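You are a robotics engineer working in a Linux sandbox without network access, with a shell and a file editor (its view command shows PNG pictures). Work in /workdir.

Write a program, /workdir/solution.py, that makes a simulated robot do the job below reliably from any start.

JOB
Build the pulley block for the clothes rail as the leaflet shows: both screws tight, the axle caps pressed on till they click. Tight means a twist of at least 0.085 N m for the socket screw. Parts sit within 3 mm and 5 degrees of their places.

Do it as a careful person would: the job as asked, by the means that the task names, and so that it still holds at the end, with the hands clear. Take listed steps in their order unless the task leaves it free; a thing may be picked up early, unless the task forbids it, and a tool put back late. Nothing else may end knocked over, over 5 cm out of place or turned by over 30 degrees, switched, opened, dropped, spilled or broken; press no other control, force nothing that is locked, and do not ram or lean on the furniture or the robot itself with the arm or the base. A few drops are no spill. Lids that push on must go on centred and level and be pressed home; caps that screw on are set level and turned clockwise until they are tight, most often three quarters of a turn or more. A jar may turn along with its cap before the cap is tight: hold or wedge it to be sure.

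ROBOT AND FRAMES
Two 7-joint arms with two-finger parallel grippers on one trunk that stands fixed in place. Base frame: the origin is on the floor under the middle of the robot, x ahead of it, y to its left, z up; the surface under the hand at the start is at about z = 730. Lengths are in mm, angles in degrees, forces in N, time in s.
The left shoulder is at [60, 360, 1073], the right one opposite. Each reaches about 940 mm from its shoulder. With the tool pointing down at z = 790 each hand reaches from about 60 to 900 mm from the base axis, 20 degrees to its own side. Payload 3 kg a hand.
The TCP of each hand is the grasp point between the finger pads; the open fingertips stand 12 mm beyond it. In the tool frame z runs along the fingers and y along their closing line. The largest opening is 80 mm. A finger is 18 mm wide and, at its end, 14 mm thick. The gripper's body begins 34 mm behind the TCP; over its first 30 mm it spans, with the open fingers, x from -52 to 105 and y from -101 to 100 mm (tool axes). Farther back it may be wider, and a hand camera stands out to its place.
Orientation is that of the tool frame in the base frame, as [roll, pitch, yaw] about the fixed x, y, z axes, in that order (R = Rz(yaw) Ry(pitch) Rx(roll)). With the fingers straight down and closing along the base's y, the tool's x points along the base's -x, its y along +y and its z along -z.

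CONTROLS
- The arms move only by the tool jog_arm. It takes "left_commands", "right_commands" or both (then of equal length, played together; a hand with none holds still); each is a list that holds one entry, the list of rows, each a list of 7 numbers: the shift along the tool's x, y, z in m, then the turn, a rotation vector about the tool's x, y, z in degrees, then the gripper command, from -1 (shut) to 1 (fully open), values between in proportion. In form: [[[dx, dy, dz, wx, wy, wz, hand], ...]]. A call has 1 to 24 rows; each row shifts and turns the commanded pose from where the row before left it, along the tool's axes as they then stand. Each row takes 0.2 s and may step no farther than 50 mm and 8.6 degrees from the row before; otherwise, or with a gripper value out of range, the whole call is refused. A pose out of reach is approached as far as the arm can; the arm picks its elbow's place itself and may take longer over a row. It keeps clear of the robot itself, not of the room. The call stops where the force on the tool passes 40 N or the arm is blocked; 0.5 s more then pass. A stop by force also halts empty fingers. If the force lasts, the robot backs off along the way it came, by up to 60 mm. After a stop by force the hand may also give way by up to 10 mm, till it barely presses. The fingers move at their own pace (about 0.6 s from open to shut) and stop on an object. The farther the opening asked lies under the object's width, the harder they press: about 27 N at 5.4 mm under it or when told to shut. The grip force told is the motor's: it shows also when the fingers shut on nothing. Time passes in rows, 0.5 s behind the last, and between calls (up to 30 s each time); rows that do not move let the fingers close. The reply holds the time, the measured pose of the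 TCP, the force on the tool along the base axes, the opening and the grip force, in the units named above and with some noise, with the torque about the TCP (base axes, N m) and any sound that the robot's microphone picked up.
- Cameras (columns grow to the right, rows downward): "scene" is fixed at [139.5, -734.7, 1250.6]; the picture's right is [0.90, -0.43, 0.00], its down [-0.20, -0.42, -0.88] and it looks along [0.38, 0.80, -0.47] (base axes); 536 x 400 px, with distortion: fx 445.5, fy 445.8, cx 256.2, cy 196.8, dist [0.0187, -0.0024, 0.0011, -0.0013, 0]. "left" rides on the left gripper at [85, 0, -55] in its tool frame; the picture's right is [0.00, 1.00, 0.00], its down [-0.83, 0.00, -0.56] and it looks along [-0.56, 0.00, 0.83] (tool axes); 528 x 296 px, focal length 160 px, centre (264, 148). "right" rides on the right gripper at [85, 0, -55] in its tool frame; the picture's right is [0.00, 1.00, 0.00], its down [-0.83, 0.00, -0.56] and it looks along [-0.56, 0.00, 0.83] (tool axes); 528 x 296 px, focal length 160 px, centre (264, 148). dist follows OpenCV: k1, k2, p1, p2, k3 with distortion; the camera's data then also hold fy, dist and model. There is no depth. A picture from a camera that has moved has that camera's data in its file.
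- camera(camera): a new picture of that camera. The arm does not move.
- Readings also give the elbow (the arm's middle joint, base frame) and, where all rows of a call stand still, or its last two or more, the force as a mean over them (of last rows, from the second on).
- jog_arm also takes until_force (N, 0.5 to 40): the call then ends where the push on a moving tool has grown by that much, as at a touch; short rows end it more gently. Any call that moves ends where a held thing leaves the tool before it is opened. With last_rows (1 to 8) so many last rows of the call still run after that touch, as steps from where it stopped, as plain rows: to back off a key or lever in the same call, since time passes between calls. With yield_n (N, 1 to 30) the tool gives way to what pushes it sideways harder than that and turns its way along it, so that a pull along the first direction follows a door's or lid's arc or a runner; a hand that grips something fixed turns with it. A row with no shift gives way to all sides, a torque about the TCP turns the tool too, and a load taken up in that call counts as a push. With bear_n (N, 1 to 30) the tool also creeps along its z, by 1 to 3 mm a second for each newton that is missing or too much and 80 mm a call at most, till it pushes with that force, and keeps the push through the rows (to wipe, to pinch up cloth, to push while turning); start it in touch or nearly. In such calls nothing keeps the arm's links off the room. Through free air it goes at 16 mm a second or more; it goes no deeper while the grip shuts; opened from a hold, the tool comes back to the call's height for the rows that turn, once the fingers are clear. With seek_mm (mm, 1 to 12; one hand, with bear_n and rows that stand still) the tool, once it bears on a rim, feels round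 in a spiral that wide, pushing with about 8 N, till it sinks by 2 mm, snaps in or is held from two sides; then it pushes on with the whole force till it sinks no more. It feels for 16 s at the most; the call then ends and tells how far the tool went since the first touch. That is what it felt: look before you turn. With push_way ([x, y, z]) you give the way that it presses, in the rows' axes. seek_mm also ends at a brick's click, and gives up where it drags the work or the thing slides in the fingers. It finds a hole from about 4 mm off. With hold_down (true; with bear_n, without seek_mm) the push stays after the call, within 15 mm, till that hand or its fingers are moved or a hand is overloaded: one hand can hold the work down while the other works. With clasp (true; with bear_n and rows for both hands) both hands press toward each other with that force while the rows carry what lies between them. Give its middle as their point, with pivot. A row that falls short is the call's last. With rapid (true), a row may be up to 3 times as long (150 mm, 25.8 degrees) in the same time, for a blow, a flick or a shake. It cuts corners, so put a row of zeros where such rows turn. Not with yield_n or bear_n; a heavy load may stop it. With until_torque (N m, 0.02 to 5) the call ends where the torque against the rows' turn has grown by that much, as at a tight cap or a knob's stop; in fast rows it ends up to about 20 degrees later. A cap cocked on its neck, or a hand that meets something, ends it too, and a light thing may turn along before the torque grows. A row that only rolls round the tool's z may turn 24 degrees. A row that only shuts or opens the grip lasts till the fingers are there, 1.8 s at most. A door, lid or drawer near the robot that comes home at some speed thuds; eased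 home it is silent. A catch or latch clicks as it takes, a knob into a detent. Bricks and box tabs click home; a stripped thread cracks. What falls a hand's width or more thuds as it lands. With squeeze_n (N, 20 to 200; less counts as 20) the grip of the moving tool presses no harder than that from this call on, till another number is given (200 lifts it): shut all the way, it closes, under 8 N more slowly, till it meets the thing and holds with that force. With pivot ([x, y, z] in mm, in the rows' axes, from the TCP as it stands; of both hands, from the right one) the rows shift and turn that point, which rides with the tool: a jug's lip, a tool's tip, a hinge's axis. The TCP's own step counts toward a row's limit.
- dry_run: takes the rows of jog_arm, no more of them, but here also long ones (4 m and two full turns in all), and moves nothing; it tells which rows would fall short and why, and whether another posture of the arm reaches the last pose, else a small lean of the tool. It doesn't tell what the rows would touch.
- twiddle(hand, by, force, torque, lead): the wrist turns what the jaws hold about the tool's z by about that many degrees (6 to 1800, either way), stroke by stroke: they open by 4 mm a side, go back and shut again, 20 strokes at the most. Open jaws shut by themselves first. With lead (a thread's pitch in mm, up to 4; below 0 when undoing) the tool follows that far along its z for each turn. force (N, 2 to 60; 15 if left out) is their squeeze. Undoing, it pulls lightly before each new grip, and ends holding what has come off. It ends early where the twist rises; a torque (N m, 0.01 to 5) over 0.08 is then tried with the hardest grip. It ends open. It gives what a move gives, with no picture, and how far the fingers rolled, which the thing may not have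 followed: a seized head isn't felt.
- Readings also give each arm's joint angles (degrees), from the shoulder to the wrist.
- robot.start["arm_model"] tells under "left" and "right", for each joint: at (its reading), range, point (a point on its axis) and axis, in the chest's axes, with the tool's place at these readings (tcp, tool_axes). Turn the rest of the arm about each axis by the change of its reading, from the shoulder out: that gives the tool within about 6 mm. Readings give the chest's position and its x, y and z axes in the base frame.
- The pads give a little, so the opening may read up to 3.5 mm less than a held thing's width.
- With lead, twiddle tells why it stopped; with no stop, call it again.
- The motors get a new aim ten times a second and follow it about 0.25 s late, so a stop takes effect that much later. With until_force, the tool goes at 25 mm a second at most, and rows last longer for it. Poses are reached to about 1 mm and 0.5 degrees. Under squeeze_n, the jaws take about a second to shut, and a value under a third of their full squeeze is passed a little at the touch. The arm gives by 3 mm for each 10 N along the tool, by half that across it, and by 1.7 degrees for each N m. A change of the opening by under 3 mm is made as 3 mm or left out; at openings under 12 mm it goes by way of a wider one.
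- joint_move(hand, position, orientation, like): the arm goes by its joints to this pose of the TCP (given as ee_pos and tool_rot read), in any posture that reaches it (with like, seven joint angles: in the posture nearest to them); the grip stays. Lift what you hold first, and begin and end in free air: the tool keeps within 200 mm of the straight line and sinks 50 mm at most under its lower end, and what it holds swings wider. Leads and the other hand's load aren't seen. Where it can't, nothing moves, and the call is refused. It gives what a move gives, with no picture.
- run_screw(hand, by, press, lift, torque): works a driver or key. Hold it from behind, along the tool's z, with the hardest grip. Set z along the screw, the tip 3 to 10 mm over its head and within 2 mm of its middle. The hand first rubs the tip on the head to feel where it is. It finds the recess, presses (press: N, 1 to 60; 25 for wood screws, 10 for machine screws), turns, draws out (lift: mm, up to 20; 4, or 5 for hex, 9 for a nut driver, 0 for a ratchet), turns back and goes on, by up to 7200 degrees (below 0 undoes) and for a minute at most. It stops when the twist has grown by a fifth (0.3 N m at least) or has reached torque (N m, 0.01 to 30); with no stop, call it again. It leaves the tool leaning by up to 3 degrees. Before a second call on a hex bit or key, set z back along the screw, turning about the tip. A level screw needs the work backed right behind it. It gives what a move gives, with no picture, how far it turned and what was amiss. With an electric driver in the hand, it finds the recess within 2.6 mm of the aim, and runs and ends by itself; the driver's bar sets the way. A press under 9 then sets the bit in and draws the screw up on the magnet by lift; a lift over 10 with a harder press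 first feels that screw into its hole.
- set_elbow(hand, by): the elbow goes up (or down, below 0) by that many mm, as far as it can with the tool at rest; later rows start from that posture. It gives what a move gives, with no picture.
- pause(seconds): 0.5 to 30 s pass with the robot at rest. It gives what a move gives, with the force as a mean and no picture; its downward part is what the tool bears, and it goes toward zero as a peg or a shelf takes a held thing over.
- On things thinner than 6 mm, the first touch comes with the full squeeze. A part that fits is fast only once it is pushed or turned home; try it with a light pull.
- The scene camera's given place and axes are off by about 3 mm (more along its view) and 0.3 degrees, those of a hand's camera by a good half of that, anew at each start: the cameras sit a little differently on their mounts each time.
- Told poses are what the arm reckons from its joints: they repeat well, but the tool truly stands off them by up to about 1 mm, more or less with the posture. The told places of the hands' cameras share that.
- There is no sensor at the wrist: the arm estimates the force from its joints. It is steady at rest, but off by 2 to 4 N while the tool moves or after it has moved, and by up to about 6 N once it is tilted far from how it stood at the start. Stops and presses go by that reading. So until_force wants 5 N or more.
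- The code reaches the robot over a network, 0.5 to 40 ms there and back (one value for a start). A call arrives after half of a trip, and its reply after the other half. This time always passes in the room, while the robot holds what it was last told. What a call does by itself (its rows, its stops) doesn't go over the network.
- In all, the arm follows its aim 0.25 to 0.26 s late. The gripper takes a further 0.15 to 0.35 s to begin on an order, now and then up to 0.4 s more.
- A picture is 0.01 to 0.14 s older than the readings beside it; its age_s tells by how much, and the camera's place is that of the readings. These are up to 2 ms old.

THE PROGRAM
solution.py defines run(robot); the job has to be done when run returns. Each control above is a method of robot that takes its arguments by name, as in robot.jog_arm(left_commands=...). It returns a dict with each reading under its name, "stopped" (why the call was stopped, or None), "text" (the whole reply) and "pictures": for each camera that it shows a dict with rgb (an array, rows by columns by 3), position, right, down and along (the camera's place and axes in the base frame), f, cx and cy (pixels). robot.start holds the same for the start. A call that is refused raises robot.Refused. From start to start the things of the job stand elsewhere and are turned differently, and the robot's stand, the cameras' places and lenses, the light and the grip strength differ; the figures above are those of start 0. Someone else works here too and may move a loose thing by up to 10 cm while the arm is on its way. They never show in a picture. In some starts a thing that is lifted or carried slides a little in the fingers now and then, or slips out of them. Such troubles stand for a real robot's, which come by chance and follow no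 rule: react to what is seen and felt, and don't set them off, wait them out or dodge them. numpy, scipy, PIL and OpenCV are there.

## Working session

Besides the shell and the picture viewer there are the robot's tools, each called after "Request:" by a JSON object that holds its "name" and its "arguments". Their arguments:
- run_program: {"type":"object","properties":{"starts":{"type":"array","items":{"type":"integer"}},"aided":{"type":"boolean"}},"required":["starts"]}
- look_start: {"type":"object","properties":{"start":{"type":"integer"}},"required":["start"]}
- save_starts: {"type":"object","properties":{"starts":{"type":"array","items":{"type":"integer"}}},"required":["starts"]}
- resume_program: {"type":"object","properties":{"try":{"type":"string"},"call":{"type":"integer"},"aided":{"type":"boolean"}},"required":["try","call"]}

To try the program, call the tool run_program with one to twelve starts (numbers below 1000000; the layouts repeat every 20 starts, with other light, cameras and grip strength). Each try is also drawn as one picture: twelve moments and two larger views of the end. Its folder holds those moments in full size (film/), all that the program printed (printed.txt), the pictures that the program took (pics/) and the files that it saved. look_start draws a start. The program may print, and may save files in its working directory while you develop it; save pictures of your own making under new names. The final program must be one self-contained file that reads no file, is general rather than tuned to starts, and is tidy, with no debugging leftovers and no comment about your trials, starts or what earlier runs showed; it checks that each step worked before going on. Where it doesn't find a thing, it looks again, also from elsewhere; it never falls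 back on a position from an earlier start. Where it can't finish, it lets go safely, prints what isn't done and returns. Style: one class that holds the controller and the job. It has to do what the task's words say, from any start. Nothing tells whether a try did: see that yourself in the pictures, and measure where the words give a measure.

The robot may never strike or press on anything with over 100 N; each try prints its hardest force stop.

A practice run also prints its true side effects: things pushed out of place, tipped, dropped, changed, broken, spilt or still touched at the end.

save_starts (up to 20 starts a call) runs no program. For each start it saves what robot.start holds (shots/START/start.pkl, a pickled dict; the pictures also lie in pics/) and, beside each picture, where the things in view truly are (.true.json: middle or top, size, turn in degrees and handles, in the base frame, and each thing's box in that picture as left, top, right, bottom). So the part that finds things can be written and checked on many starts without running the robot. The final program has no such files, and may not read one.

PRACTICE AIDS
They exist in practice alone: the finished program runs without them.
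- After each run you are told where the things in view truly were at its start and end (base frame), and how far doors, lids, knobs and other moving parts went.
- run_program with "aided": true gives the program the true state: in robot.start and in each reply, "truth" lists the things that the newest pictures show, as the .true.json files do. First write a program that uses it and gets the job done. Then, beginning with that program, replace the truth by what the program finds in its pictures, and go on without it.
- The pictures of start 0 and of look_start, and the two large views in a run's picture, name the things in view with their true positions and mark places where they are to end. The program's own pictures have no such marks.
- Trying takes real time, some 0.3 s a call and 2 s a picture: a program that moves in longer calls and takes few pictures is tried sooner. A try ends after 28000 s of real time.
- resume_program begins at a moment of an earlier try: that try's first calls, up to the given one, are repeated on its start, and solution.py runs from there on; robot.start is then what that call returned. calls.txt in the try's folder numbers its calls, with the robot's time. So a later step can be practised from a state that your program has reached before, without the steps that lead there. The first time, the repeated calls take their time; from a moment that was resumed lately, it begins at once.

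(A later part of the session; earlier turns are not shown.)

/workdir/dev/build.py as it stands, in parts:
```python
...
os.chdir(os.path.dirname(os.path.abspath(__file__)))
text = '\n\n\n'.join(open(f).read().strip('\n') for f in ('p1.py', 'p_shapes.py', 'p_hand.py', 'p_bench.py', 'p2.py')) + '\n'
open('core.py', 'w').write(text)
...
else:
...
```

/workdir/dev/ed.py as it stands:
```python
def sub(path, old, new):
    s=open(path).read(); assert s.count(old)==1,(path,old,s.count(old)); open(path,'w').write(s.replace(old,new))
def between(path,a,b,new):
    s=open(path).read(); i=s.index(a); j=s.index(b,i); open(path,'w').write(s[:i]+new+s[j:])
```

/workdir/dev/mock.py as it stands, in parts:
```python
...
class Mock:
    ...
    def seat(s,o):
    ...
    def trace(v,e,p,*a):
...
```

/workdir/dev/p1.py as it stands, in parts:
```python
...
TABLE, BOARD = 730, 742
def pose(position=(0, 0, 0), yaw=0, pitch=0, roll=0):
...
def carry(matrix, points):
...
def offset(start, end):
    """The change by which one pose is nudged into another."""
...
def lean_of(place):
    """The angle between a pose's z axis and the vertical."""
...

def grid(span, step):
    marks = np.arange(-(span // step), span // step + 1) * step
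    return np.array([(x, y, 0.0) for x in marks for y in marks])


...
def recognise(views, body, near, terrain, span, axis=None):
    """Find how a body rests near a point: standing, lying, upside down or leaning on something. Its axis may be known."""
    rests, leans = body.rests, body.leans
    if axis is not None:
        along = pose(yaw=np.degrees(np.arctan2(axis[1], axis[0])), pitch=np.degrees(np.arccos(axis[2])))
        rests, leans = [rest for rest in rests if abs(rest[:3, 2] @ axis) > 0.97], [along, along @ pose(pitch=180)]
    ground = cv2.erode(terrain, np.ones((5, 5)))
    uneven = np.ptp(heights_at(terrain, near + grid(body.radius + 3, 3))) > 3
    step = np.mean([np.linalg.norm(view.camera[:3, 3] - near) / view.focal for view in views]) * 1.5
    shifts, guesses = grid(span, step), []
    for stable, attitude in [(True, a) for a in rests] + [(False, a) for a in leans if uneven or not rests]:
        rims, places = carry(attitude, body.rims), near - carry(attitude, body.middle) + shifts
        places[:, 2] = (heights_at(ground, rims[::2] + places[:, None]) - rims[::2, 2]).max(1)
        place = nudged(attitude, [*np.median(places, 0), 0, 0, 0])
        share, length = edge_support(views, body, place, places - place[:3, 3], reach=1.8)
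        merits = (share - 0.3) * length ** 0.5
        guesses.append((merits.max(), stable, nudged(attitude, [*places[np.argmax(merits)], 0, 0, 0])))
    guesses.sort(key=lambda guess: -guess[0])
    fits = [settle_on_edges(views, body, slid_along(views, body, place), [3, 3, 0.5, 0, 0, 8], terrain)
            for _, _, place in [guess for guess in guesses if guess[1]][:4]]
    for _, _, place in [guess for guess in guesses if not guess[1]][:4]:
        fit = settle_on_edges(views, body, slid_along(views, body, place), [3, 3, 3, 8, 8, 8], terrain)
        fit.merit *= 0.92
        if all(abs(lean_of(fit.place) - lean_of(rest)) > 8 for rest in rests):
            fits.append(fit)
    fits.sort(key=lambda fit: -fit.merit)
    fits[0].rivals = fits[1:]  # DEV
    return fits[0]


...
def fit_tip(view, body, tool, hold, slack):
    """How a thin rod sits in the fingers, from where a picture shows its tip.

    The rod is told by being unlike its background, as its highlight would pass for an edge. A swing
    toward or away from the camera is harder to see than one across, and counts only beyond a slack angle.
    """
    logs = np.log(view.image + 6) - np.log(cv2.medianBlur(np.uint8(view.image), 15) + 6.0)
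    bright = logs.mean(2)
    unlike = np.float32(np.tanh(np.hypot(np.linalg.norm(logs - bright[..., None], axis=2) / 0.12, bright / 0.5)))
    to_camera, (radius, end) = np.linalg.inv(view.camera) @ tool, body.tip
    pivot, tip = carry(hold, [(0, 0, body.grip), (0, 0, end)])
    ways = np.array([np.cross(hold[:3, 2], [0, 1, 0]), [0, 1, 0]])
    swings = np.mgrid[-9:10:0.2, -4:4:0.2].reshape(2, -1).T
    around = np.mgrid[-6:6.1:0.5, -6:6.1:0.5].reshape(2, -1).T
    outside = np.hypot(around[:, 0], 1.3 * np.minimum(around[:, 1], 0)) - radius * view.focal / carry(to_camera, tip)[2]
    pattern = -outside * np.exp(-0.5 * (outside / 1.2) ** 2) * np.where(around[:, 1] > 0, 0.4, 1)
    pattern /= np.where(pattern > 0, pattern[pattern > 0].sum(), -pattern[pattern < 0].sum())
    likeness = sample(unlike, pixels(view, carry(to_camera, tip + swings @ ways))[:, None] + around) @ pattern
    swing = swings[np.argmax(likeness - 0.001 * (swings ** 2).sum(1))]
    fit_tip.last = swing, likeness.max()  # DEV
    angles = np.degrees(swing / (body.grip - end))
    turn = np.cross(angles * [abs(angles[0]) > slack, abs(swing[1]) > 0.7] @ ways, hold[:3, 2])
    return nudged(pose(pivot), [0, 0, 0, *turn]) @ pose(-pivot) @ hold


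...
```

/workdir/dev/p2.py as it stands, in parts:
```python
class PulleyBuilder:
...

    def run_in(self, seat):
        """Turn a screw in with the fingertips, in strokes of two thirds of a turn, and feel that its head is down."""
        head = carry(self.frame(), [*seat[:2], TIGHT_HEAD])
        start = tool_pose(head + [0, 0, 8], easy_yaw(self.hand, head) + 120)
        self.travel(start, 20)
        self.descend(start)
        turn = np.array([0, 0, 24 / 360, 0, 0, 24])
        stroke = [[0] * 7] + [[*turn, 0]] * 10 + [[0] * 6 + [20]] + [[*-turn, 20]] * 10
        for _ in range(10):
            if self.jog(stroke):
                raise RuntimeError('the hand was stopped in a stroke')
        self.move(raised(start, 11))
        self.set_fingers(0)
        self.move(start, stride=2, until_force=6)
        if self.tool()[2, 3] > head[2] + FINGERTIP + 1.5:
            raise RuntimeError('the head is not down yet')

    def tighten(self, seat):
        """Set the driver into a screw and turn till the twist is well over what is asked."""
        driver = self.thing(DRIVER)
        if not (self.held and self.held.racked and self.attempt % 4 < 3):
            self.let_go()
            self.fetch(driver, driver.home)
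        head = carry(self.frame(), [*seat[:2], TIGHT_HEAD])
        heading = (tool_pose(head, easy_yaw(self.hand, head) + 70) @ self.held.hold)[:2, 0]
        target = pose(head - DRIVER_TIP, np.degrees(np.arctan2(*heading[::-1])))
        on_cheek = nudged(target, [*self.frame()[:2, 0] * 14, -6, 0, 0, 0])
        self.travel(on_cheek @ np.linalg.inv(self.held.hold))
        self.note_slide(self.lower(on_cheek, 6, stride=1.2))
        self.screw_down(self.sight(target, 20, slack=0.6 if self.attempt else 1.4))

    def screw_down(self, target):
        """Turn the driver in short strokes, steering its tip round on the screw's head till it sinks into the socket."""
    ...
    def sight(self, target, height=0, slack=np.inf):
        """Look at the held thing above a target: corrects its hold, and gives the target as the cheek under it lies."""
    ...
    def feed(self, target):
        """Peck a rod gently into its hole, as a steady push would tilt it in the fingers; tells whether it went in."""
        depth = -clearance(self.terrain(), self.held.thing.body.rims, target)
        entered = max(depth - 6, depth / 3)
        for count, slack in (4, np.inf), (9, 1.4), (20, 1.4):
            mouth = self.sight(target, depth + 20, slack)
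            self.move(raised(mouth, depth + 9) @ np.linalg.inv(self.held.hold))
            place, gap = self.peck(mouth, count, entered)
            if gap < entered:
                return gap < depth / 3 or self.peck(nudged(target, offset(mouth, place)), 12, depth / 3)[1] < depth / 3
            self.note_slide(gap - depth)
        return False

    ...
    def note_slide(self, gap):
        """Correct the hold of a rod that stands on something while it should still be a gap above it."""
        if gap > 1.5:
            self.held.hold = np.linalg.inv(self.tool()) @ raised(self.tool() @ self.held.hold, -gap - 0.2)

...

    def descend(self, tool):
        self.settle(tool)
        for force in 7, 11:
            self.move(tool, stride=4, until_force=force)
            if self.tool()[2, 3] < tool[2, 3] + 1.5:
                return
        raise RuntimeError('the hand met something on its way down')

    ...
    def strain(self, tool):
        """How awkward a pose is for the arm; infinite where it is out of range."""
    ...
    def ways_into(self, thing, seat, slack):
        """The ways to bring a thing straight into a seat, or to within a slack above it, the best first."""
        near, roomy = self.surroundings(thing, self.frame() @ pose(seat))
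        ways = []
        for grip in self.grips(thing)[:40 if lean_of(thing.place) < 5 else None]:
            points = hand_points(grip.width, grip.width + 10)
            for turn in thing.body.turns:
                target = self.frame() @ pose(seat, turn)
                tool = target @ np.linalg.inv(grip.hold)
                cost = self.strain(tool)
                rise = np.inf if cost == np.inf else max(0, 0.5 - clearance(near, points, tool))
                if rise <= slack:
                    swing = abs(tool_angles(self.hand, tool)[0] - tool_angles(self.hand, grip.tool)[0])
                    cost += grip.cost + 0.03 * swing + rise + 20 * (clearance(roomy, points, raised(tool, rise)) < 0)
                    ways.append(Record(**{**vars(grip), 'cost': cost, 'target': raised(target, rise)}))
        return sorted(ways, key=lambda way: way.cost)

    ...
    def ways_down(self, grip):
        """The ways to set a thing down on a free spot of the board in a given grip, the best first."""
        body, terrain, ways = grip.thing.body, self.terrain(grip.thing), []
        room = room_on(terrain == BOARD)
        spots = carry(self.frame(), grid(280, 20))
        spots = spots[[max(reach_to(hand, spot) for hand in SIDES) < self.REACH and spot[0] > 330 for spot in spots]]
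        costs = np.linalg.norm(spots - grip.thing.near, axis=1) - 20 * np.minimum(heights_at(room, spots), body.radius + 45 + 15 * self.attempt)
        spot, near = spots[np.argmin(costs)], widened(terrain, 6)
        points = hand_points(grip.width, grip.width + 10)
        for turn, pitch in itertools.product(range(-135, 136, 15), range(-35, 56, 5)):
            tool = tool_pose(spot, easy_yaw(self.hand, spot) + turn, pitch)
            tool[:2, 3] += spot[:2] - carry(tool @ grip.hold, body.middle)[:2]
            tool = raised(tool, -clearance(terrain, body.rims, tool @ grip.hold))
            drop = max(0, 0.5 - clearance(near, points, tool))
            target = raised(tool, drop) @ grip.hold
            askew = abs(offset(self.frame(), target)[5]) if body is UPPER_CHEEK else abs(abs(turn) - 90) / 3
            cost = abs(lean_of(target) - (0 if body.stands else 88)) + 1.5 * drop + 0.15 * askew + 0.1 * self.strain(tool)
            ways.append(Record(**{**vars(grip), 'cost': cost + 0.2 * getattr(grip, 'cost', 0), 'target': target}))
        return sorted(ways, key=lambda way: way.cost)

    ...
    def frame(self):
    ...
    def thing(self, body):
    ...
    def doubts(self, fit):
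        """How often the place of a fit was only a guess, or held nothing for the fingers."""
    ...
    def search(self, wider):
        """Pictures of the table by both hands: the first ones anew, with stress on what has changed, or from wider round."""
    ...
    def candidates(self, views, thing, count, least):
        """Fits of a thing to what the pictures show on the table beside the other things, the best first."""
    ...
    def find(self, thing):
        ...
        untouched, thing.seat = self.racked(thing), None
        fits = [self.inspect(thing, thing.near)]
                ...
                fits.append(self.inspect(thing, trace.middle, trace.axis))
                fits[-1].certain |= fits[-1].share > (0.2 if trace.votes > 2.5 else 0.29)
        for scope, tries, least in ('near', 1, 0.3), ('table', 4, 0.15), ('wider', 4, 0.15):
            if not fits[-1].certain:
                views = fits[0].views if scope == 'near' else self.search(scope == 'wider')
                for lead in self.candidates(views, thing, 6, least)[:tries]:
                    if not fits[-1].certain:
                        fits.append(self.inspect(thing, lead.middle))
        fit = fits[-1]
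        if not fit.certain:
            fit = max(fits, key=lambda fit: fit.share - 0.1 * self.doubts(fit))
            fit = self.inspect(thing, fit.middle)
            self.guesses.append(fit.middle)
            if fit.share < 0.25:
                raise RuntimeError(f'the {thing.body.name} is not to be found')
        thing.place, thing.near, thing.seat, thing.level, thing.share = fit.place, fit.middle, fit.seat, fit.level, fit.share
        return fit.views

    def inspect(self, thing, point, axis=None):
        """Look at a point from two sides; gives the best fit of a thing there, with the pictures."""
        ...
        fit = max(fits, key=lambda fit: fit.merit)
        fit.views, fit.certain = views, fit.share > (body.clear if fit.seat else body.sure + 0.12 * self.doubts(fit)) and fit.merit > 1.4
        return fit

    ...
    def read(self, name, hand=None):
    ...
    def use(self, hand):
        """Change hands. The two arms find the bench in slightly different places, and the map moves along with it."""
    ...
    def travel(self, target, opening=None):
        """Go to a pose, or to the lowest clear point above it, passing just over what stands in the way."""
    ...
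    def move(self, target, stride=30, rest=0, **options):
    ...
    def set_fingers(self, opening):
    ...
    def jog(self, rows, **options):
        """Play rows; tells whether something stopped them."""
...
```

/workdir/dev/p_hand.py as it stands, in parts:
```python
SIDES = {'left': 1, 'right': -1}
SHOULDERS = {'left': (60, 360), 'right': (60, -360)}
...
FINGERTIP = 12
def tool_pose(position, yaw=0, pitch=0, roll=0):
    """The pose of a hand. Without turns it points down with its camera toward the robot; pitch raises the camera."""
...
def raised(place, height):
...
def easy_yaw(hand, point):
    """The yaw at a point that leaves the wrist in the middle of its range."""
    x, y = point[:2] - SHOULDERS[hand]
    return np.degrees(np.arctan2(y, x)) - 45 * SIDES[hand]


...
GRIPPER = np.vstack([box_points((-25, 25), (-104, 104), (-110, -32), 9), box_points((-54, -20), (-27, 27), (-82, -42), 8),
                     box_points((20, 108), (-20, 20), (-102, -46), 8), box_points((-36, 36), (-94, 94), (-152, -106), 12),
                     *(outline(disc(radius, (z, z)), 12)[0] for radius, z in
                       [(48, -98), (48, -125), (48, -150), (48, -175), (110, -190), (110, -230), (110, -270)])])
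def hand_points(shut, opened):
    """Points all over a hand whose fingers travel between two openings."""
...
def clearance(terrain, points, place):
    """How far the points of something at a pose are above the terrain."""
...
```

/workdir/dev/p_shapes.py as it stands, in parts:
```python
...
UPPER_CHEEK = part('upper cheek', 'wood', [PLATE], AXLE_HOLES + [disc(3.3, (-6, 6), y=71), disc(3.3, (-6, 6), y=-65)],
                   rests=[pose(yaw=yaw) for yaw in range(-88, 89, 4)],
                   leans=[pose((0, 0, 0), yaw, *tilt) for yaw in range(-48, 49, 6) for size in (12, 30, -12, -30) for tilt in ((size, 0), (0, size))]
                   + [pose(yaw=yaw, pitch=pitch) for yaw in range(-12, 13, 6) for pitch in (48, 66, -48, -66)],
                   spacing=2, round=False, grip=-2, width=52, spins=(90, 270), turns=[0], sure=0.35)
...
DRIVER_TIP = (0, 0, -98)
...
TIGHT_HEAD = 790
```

```bash
cd /workdir/dev; cp p1.py p1_v8.py; cp p2.py p2_v8.py; cat mock.py | sed -n 1,200p; cat smoke.py
```

```text
"""Crude kinematic stand-in to exercise the job logic."""
import core,sys
from t_plan import *
class Mock:
    Refused=ValueError
    def __init__(s,L,slip=0,seed=0):
        w=world(L); s.F=w.frame(); s.ground=w.ground; s.obj=[Record(body=t.body,place=t.place.copy()) for t in w.things]
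        s.T={h:tool_pose((480,250*SIDES[h],1000)) for h in SIDES}; s.w={h:80 for h in SIDES}; s.held=s.drag=None; s.t=0; s.tw=0; s.rng=np.random.default_rng(seed); s.slip=slip; s.pics=0
        s.start=s.read(None)
    def read(s,stop,text=''):
        r=dict(stopped=stop,text=text,clock=s.t)
        for h in SIDES: r.update({h+'_ee_pos':s.T[h][:3,3],h+'_tool_rot':Rotation.from_matrix(s.T[h][:3,:3]).as_euler('xyz',degrees=True),h+'_width':s.w[h],h+'_moment':[0,0,s.tw]})
        return r
    def dry_run(s,**k): return dict(text='every row is in reach')
    def ter(s,o):
        t=s.ground.copy()
        for p in s.obj:
            if p is not o: stamp(t,p.body,p.place)
        return t
    def seat(s,o):
        for b,p in STACK+[(UPPER_CHEEK,COVER_SEAT)]+CHEEKS+RACKED+[(SCREW,q) for q in SCREW_SEATS]+[(CAP,q) for q in CAP_SEATS]:
            q=carry(s.F,p)
            if b is o.body and np.linalg.norm((q-o.place[:3,3])[:2])<2 and (lean_of(o.place)<5 or b.two_ended and lean_of(o.place)>175): return q
    def rest(s,o,rand=False):
        q=None if rand else s.seat(o)
        if q is not None: o.place=pose(q,np.degrees(np.arctan2(o.place[1,0],o.place[0,0]))); return
        if rand: a=o.body.rests[s.rng.integers(len(o.body.rests))]; o.place=nudged(a,[*(o.place[:3,3]+s.rng.normal(0,12,3)),0,0,0])
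        else:
            z=o.place[:3,2]; l=min({round(lean_of(a)) for a in o.body.rests},key=lambda l:abs(l-lean_of(o.place)))
            o.place=pose(o.place[:3,3],np.degrees(np.arctan2(z[1],z[0]) if l%180 else np.arctan2(-o.place[0,1],o.place[1,1])),l)
        o.place=raised(o.place,-clearance(s.ter(o),o.body.rims,o.place))
    def jog_arm(s,until_force=None,bear_n=None,seek_mm=None,push_way=None,**k):
        (key,(rows,)),=k.items(); h=key.split('_')[0]; assert 1<=len(rows)<=24; s.t+=.5; text=''
        for r in rows:
            r=np.array(r); s.t+=.2; pure=not r[3:5].any()
            assert np.linalg.norm(r[:3])<=.05 and np.linalg.norm(r[3:6])<=(24.001 if pure else 8.6) and -1<=r[6]<=1,r
            s.T[h]=s.T[h]@nudged(np.eye(4),[*r[:3]*1000,*r[3:6]]); op=(r[6]+1)*40; T=s.T[h]
            if s.held:
                o=s.held; o.place=T@o.hold; q=s.seat(o)
                if op>s.w[h]: s.held=None; s.w[h]=op; s.rest(o)
                elif until_force and q is not None and o.place[2,3]<q[2]: s.T[h]=raised(T,q[2]-o.place[2,3]); return s.read('force')
                elif not until_force and not bear_n and np.linalg.norm(r[:2])>.005 and s.rng.random()<s.slip:
                    s.held=None; s.w[h]=0; s.rest(o,True); print('   DROP',o.body.name,o.place[:3,3],round(lean_of(o.place))); return s.read('left')
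                s.tw=s.tw+.02 if bear_n else 0
            else:
                ys=np.arange(-s.w[h]/2,s.w[h]/2,.25); P=np.array([[x,y,z] for x in (-4,0,4) for z in range(-4,12) for y in ys]); new=op
                if op<s.w[h]:
                  for o in s.obj:
                    ins=distance(o.body,carry(np.linalg.inv(o.place)@T,P))<0
                    if ins.any():
                        new=np.ptp(P[ins,1]); 
                        if not (o.body is SCREW and T[2,3]<798.6 and s.seat(o) is not None and s.seat(o)[2]>770): s.held=o; o.hold=np.linalg.inv(T)@o.place
                if new==0 and until_force==10:
                  for o in s.obj:
                    if s.seat(o) is None and np.linalg.norm((o.place-T)[:2,3])<20:
                      o.place=nudged(o.place,[*(T[:3,:3]@r[:3]*1000)[:2],0,0,0,0]); o.place=raised(o.place,-clearance(s.ter(o),o.body.rims,o.place))
                s.w[h]=new
                if until_force and new==0 and 797<T[2,3]<802 and s.seat(Record(body=SCREW,place=pose(T[:3,3]))) is not None: return s.read('force')
                if until_force and until_force>15: return s.read('force','heard: snap')
        return s.read(None)
def attach(m):
    def near(body,p,span):
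        c=[o for o in m.obj if o.body is body and np.linalg.norm((carry(o.place,body.middle)-p)[:2])<span]
        return c[0] if c else None
    def F(body,place,ok): return Record(body=body,place=place.copy(),middle=carry(place,body.middle),share=.7*ok,merit=6*ok,seat=None,level=True)
    def confirm(views,body,place,terrain,span=3):
        o=near(body,carry(place,body.middle),4); ok=o is not None and abs(lean_of(o.place)-lean_of(place))<6 and abs(o.place[2,3]-place[2,3])<7
        return F(body,nudged(place,[*(o.place-place)[:3,3],0,0,0]) if ok else place,ok)
    def recognise(views,body,p,terrain,span,axis=None):
        o=near(body,p,span*1.3); return F(body,o.place if o else pose(p),o is not None)
    def trace(v,e,p,*a):
        o=min((o for o in m.obj if o.body.colour=='steel' and m.seat(o) is None),key=lambda o:np.linalg.norm(o.place[:3,3]-p),default=m.obj[0]); return Record(middle=o.place[:3,3],axis=o.place[:3,2],votes=3)
    core.trace_rod=trace
    core.confirm,core.recognise=confirm,recognise; core.fit_held=core.fit_tip=lambda v,b,t,h,*a:h; core.hide_body=lambda *a:0; core.favour_news=lambda *a:0; core.settle_on_edges=lambda v,b,p,*a:F(b,p,1)
    class B(PulleyBuilder):
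        def picture(s): m.pics+=1; return Record(clear=0,tool=s.tool())
        def find_bench(s): s.frames={h:m.F for h in SIDES}; s.furnish()
        def calibrate(s): s.first_views[s.hand]=s.survey(s.SURVEY)
        def candidates(s,views,thing,count,least):
            body=thing.body
            return [F(body,o.place,1) for o in m.obj if o.body is body and all(t.place is None or np.linalg.norm(t.place[:3,3]-o.place[:3,3])>12 for t in s.things if t.body is body and t is not thing)]
    return B(m)
if __name__=='__main__':
    Ls=layouts(); slip=float(sys.argv[1])
    for k in map(int,sys.argv[2:]):
        m=Mock(Ls[k%20],slip,k); t=time.time(); print('==',k); attach(m).build(); print('   robot %.0fs pics %d cpu %.0f'%(m.t,m.pics,time.time()-t),flush=True)
"""smoke.py: runs ../solution.py's MAIN (dev build) on the mock, with the logging, in /tmp/smoke"""
import os,sys,runpy,importlib.util
import mock
from mock import *
Ls=layouts(); spec=importlib.util.spec_from_file_location('sol','../solution.py'); sol=importlib.util.module_from_spec(spec)
src=open('../solution.py').read(); head,tail=src.split('import pickle as _pickle',1)
m=Mock(Ls[int(sys.argv[1])],0,1); b=attach(m); os.makedirs('/tmp/smoke',exist_ok=True); os.chdir('/tmp/smoke')
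rd=m.read
def read(*a):
    r=rd(*a); r.update({h+'_contact_force':[0,0,0] for h in SIDES}); return r
m.read=read; m.start=read(None); m.start['pictures']={'scene':{'rgb':np.full(3,int(sys.argv[1]))}}
core.PulleyBuilder=type(b); core.match_bench.score=0
tail=tail.replace("def crop(views, fit, title):","def crop(views, fit, title):\n        return").replace("    wrap_held()\n","").replace("    wrap_trace()\n","")
exec('import pickle as _pickle'+tail,vars(core)); core.run(m)
print(os.popen("grep -E 'DROP|SNAG|Error|TIMEOUT|END' log.txt | cut -c1-120 | head -20").read())
```

```bash
cd /workdir/dev; cat > /tmp/e.py <<'E'
from ed import *
between('p2.py', '    def run_in(self, seat):', '    def tighten(self, seat):', '''    def run_in(self, seat):
        """Turn a screw in with the fingertips, in strokes just above the cheek, and feel that its head is down."""
        head = carry(self.frame(), [*seat[:2], TIGHT_HEAD])
        on_cheek = tool_pose(head + [0, 0, FINGERTIP - 6], easy_yaw(self.hand, head) + 120)
        self.travel(on_cheek, 20)
        self.descend(raised(on_cheek, 6))
        on_cheek = raised(on_cheek, np.clip(self.feel(on_cheek), -2.2, 2.2))
        self.move(raised(on_cheek, 2.2))
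        turn = np.array([0, 0, 24 / 360, 0, 0, 24])
        stroke = [[0] * 7] + [[*turn, 0]] * 10 + [[0] * 6 + [20]] + [[*-turn, 20]] * 10
        for _ in range(10):
            if self.jog(stroke):
                raise RuntimeError('the hand was stopped in a stroke')
        self.move(raised(on_cheek, 13))
        self.set_fingers(0)
        if self.feel(raised(on_cheek, 6)) > 1.5:
            raise RuntimeError('the head is not down yet')

''')
sub('p2.py', '''    def descend(self, tool):''', '''    def feel(self, tool):
        """Let the hand down till it touches something; gives how far above a pose that is."""
        self.move(raised(tool, -4), stride=1.5, until_force=6)
        return self.tool()[2, 3] - tool[2, 3]

    def descend(self, tool):''')
sub('p2.py', '''            self.note_slide(gap - depth)
''', '''            if gap > depth + 1.5:
                self.note_slide(gap - depth)
''')
sub('p2.py', '''        if gap > 1.5:
            self.held.hold = np.linalg''', '''        self.held.hold = np.linalg''')
sub('p2.py', "self.screw_down(self.sight(target, 20, slack", "self.screw_down(self.sight(target, 20 + 8 * (self.attempt % 3), slack")
sub('p1.py', "angles * [abs(angles[0]) > slack, abs(swing[1]) > 0.7] @ ways", "angles * ([abs(angles[0]) > slack, abs(swing[1]) > 0.7] & (likeness.max() > [0.45, 0.33])) @ ways")
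# find: the best of the certain fits
between('p2.py', "        for scope, tries, least in ('near', 1, 0.3)", "        thing.place, thing.near, thing.seat, thing.level", '''        for scope, tries, least in ('near', 1, 0.3), ('table', 4, 0.15), ('wider', 4, 0.15):
            if not any(fit.certain for fit in fits):
                views = fits[0].views if scope == 'near' else self.search(scope == 'wider')
                for lead in self.candidates(views, thing, 6, least)[:tries]:
                    if not fits[-1].certain:
                        fits.append(self.inspect(thing, lead.middle))
        fit = max(fits, key=lambda fit: fit.merit if fit.certain else fit.share - 0.1 * self.doubts(fit) - 10)
        if not fit.certain:
            fit = self.inspect(thing, fit.middle)
            self.guesses.append(fit.middle)
            if fit.share < 0.25:
                raise RuntimeError(f'the {thing.body.name} is not to be found')
        self.use(fit.hand)
''')
sub('p2.py', "        fit.views, fit.certain = views, fit.share >", "        fit.views, fit.hand = views, self.hand\n        fit.certain = fit.share >")
between('p2.py', "        points = hand_points(grip.width, grip.width + 10)\n        for turn, pitch in itertools.product(range(-135", "            ways.append(Record(**{**vars(grip), 'cost': cost + 0.2", '''        points = np.vstack([hand_points(grip.width, grip.width + 10), carry(grip.hold, body.rims)])
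        for turn, pitch in itertools.product(range(-135, 136, 15), range(-35, 56, 5)):
            tool = tool_pose(spot, easy_yaw(self.hand, spot) + turn, pitch)
            tool[:2, 3] += spot[:2] - carry(tool @ grip.hold, body.middle)[:2]
            tool = raised(tool, BOARD - carry(tool @ grip.hold, body.rims)[:, 2].min())
            drop = max(0, 0.5 - clearance(near, points, tool))
            target = raised(tool, drop) @ grip.hold
            askew = abs(offset(self.frame(), target)[5]) if body is UPPER_CHEEK else abs(abs(turn) - 90) / 3
            if not body.stands:
                next_grip = tool_pose(target[:3, 3] + [0, 0, 10], heading_of(-target[:3, 2]), -20)
                askew += min(self.strain(next_grip), 60) + 60 * (clearance(near, GRIPPER, next_grip) < 0)
            cost = abs(lean_of(target) - (0 if body.stands else 88)) + 1.5 * drop + 0.15 * askew + 0.1 * self.strain(tool)
''')
sub('p1.py', '''def grid(span, step):''', '''def heading_of(way):
    return np.degrees(np.arctan2(way[1], way[0]))


def grid(span, step):''')
sub('p1.py', "pose(yaw=np.degrees(np.arctan2(axis[1], axis[0])),", "pose(yaw=heading_of(axis),")
sub('p2.py', '''        heading = (tool_pose(head, easy_yaw(self.hand, head) + 70) @ self.held.hold)[:2, 0]
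        target = pose(head - DRIVER_TIP, np.degrees(np.arctan2(*heading[::-1])))
''', '''        target = pose(head - DRIVER_TIP, heading_of((tool_pose(head, easy_yaw(self.hand, head) + 70) @ self.held.hold)[:, 0]))
''')
sub('p_hand.py', '''    x, y = point[:2] - SHOULDERS[hand]
    return np.degrees(np.arctan2(y, x)) - 45 * SIDES[hand]''', '''    return heading_of(point[:2] - SHOULDERS[hand]) - 45 * SIDES[hand]''')
sub('mock.py', "                if until_force and until_force>15:", "                if until_force==6 and new==20 and T[2,3]<796: return s.read('force')\n                if until_force and until_force>15:")
E
PYTHONPATH=. python3 /tmp/e.py; python3 build.py; timeout 500 python3 smoke.py 3; grep -n "likeness.max() >" p1.py; cat x_rods.py; cat x_drill.py
```

```text
1515 lines
The pulley block is built.
 285  573.5 END cpu 12

368:    turn = np.cross(angles * ([abs(angles[0]) > slack, abs(swing[1]) > 0.7] & (likeness.max() > [0.45, 0.33])) @ ways, hold[:3, 2])
427:    while len(peaks) < count and likeness.max() > 0.06:
def MAIN(b):
    global LIMIT
    rng = np.random.default_rng(int(b.robot.start['pictures']['scene']['rgb'].sum()))
    plan, jog, out = [], b.jog, []
    def drop(rows, **options):
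        name = b.held and b.held.thing.body.name
        if name in plan and not options and len(rows) > 2 and np.abs(np.array(rows)[:, :2]).sum() > 40:
            plan.remove(name); k = int(rng.integers(0, min(len(rows), 21))); held = b.held
            b.log('DROP', name, k, len(rows))
            rows = [list(r) for r in rows[:k + 3]]
            for r in rows[k:]: r[6] = min(80, held.width + 16)
            b.held = None; jog(rows); jog([[0] * 6 + [min(80, held.width + 16)]]); 
            b.opening[b.hand] = min(80, held.width + 16)
            held.thing.near = carry(b.tool() @ held.hold, held.thing.body.middle)
            held.thing.near[2] = heights_at(b.terrain(), held.thing.near) + 8
            raise RuntimeError(f'DRILL the {name} slipped')
        return jog(rows, **options)
    b.jog = drop
    def step(title, *a, drops=None):
        global LIMIT
        t = b.reading['clock']; LIMIT = t + 330; ok = False
        if drops: plan.append(drops)
        try:
            with __import__('contextlib').redirect_stdout(__import__('io').StringIO()): ok = b.persist(title, *a)
        except TimeoutError: b.log('TIMEOUT')
        except Exception: b.log(_tb.format_exc())
        if drops or not ok: out.append('%s:%s(%d s, %d)' % (title, 'ok' if ok else 'FAIL', b.reading['clock'] - t, b.attempt))
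        LIMIT = b.reading['clock'] + 100
        if not ok and b.held:
            held, b.held = b.held, None
            b.travel(tool_pose((330, 400 * SIDES[b.hand], 800))); b.set_fingers(60)
        return ok
    PulleyBuilder.ATTEMPTS = 6
    step('prepare', b.prepare)
    a, s = rng.integers(0, 2, 2)
    for k in 0, 1: step('axle', b.fit, *STACK[k], drops='axle' if k == a else None)
    for k in 6, 7: step('part', b.fit, *STACK[k])
    if step('cover', b.cover):
        for k in range(s + 1):
            if step('screw', b.fit, SCREW, SCREW_SEATS[k], drops='socket screw' if k == s else None) and k < s: step('run', b.run_in, SCREW_SEATS[k])
    def carry_driver():
        driver = b.thing(DRIVER)
        if not b.held: b.fetch(driver, driver.home)
        b.travel(tool_pose(carry(b.frame(), (0, -65, 905)), easy_yaw(b.hand, carry(b.frame(), (0, -65, 905))) + 70))
    if step('driver', carry_driver, drops='hex screwdriver'): step('return', b.fit, DRIVER, DRIVER_HOME)
    print(*out)
LIMIT = 2000
PulleyBuilder.ATTEMPTS = 9
DROPS = 5
POOL = ['axle', 'flanged bush', 'large sheave', 'small sheave', 'hanging eye', 'spacer', 'upper cheek', 'socket screw', 'hex screwdriver', 'axle cap', 'hanging eye', 'axle', 'flanged bush', 'axle cap']
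def MAIN(b):
    rng = np.random.default_rng(int(b.robot.start['pictures']['scene']['rgb'].sum()))
    plan = list(rng.choice(POOL, DROPS, replace=False)); b.log('DRILL', plan); print('drill', *plan)
    jog = b.jog
    def drop(rows, **options):
        name = b.held and b.held.thing.body.name
        if name in plan and not options and len(rows) > 2 and np.abs(np.array(rows)[:, :2]).sum() > 40 and rng.random() < 0.8:
            plan.remove(name); k = int(rng.integers(0, min(len(rows), 21))); held = b.held
            b.log('DROP', name, k, len(rows))
            rows = [list(r) for r in rows[:k + 3]]
            for r in rows[k:]: r[6] = min(80, held.width + 16)
            b.held = None; jog(rows); jog([[0] * 6 + [min(80, held.width + 16)]]); 
            b.opening[b.hand] = min(80, held.width + 16)
            held.thing.near = carry(b.tool() @ held.hold, held.thing.body.middle)
            held.thing.near[2] = heights_at(b.terrain(), held.thing.near) + 8
            raise RuntimeError(f'DRILL the {name} slipped')
        return jog(rows, **options)
    b.jog = drop
    b.build()
```

```bash
cd /workdir/dev; cat > /tmp/e.py <<'E'
from ed import *
sub('p1.py', "    turn = np.cross(angles * ([abs(angles[0]) > slack, abs(swing[1]) > 0.7] & (likeness.max() > [0.45, 0.33])) @ ways, hold[:3, 2])",
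"""    believed = [abs(angles[0]) > slack and likeness.max() > 0.45, abs(swing[1]) > 0.7 and likeness.max() > 0.33]
    turn = np.cross(angles * believed @ ways, hold[:3, 2])""")
sub('p2.py', """                fits[-1].certain |= fits[-1].share > (0.2 if trace.votes > 2.5 else 0.29)
""", """                fits[-1].certain |= fits[-1].share > (0.2 if trace.votes > 2.5 else 0.29)
                fits[-1].merit += trace.votes
""")
E
PYTHONPATH=. python3 /tmp/e.py; sed -e "s/^DROPS = 5/DROPS = 3/; s/^POOL = .*/POOL = ['axle', 'socket screw', 'hex screwdriver']/" x_drill.py > x_drill3.py; python3 build.py x_drill3.py; timeout 500 python3 smoke.py 3; timeout 500 python3 smoke.py 7
```

```text
1542 lines
drill socket screw axle hex screwdriver
Trying to fit the axle: DRILL the axle slipped
Trying to insert a screw: DRILL the socket screw slipped
The pulley block is built.
  20   41.3 DROP axle 6 9
  22   44.3 SNAG RuntimeError('DRILL the axle slipped')
 146  268.6 DROP socket screw 10 13
 148  272.4 SNAG RuntimeError('DRILL the socket screw slipped')
 283  572.3 END cpu 13

drill axle hex screwdriver socket screw
Trying to fit the axle: DRILL the axle slipped
Trying to insert a screw: DRILL the socket screw slipped
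Trying to tighten a screw: DRILL the hex screwdriver slipped
The pulley block is built.
  20   41.1 DROP axle 3 9
  22   43.5 SNAG RuntimeError('DRILL the axle slipped')
 161  309.0 DROP socket screw 1 13
 163  311.0 SNAG RuntimeError('DRILL the socket screw slipped')
 258  548.2 DROP hex screwdriver 7 8
 260  551.0 SNAG RuntimeError('DRILL the hex screwdriver slipped')
 349  711.4 END cpu 16
```

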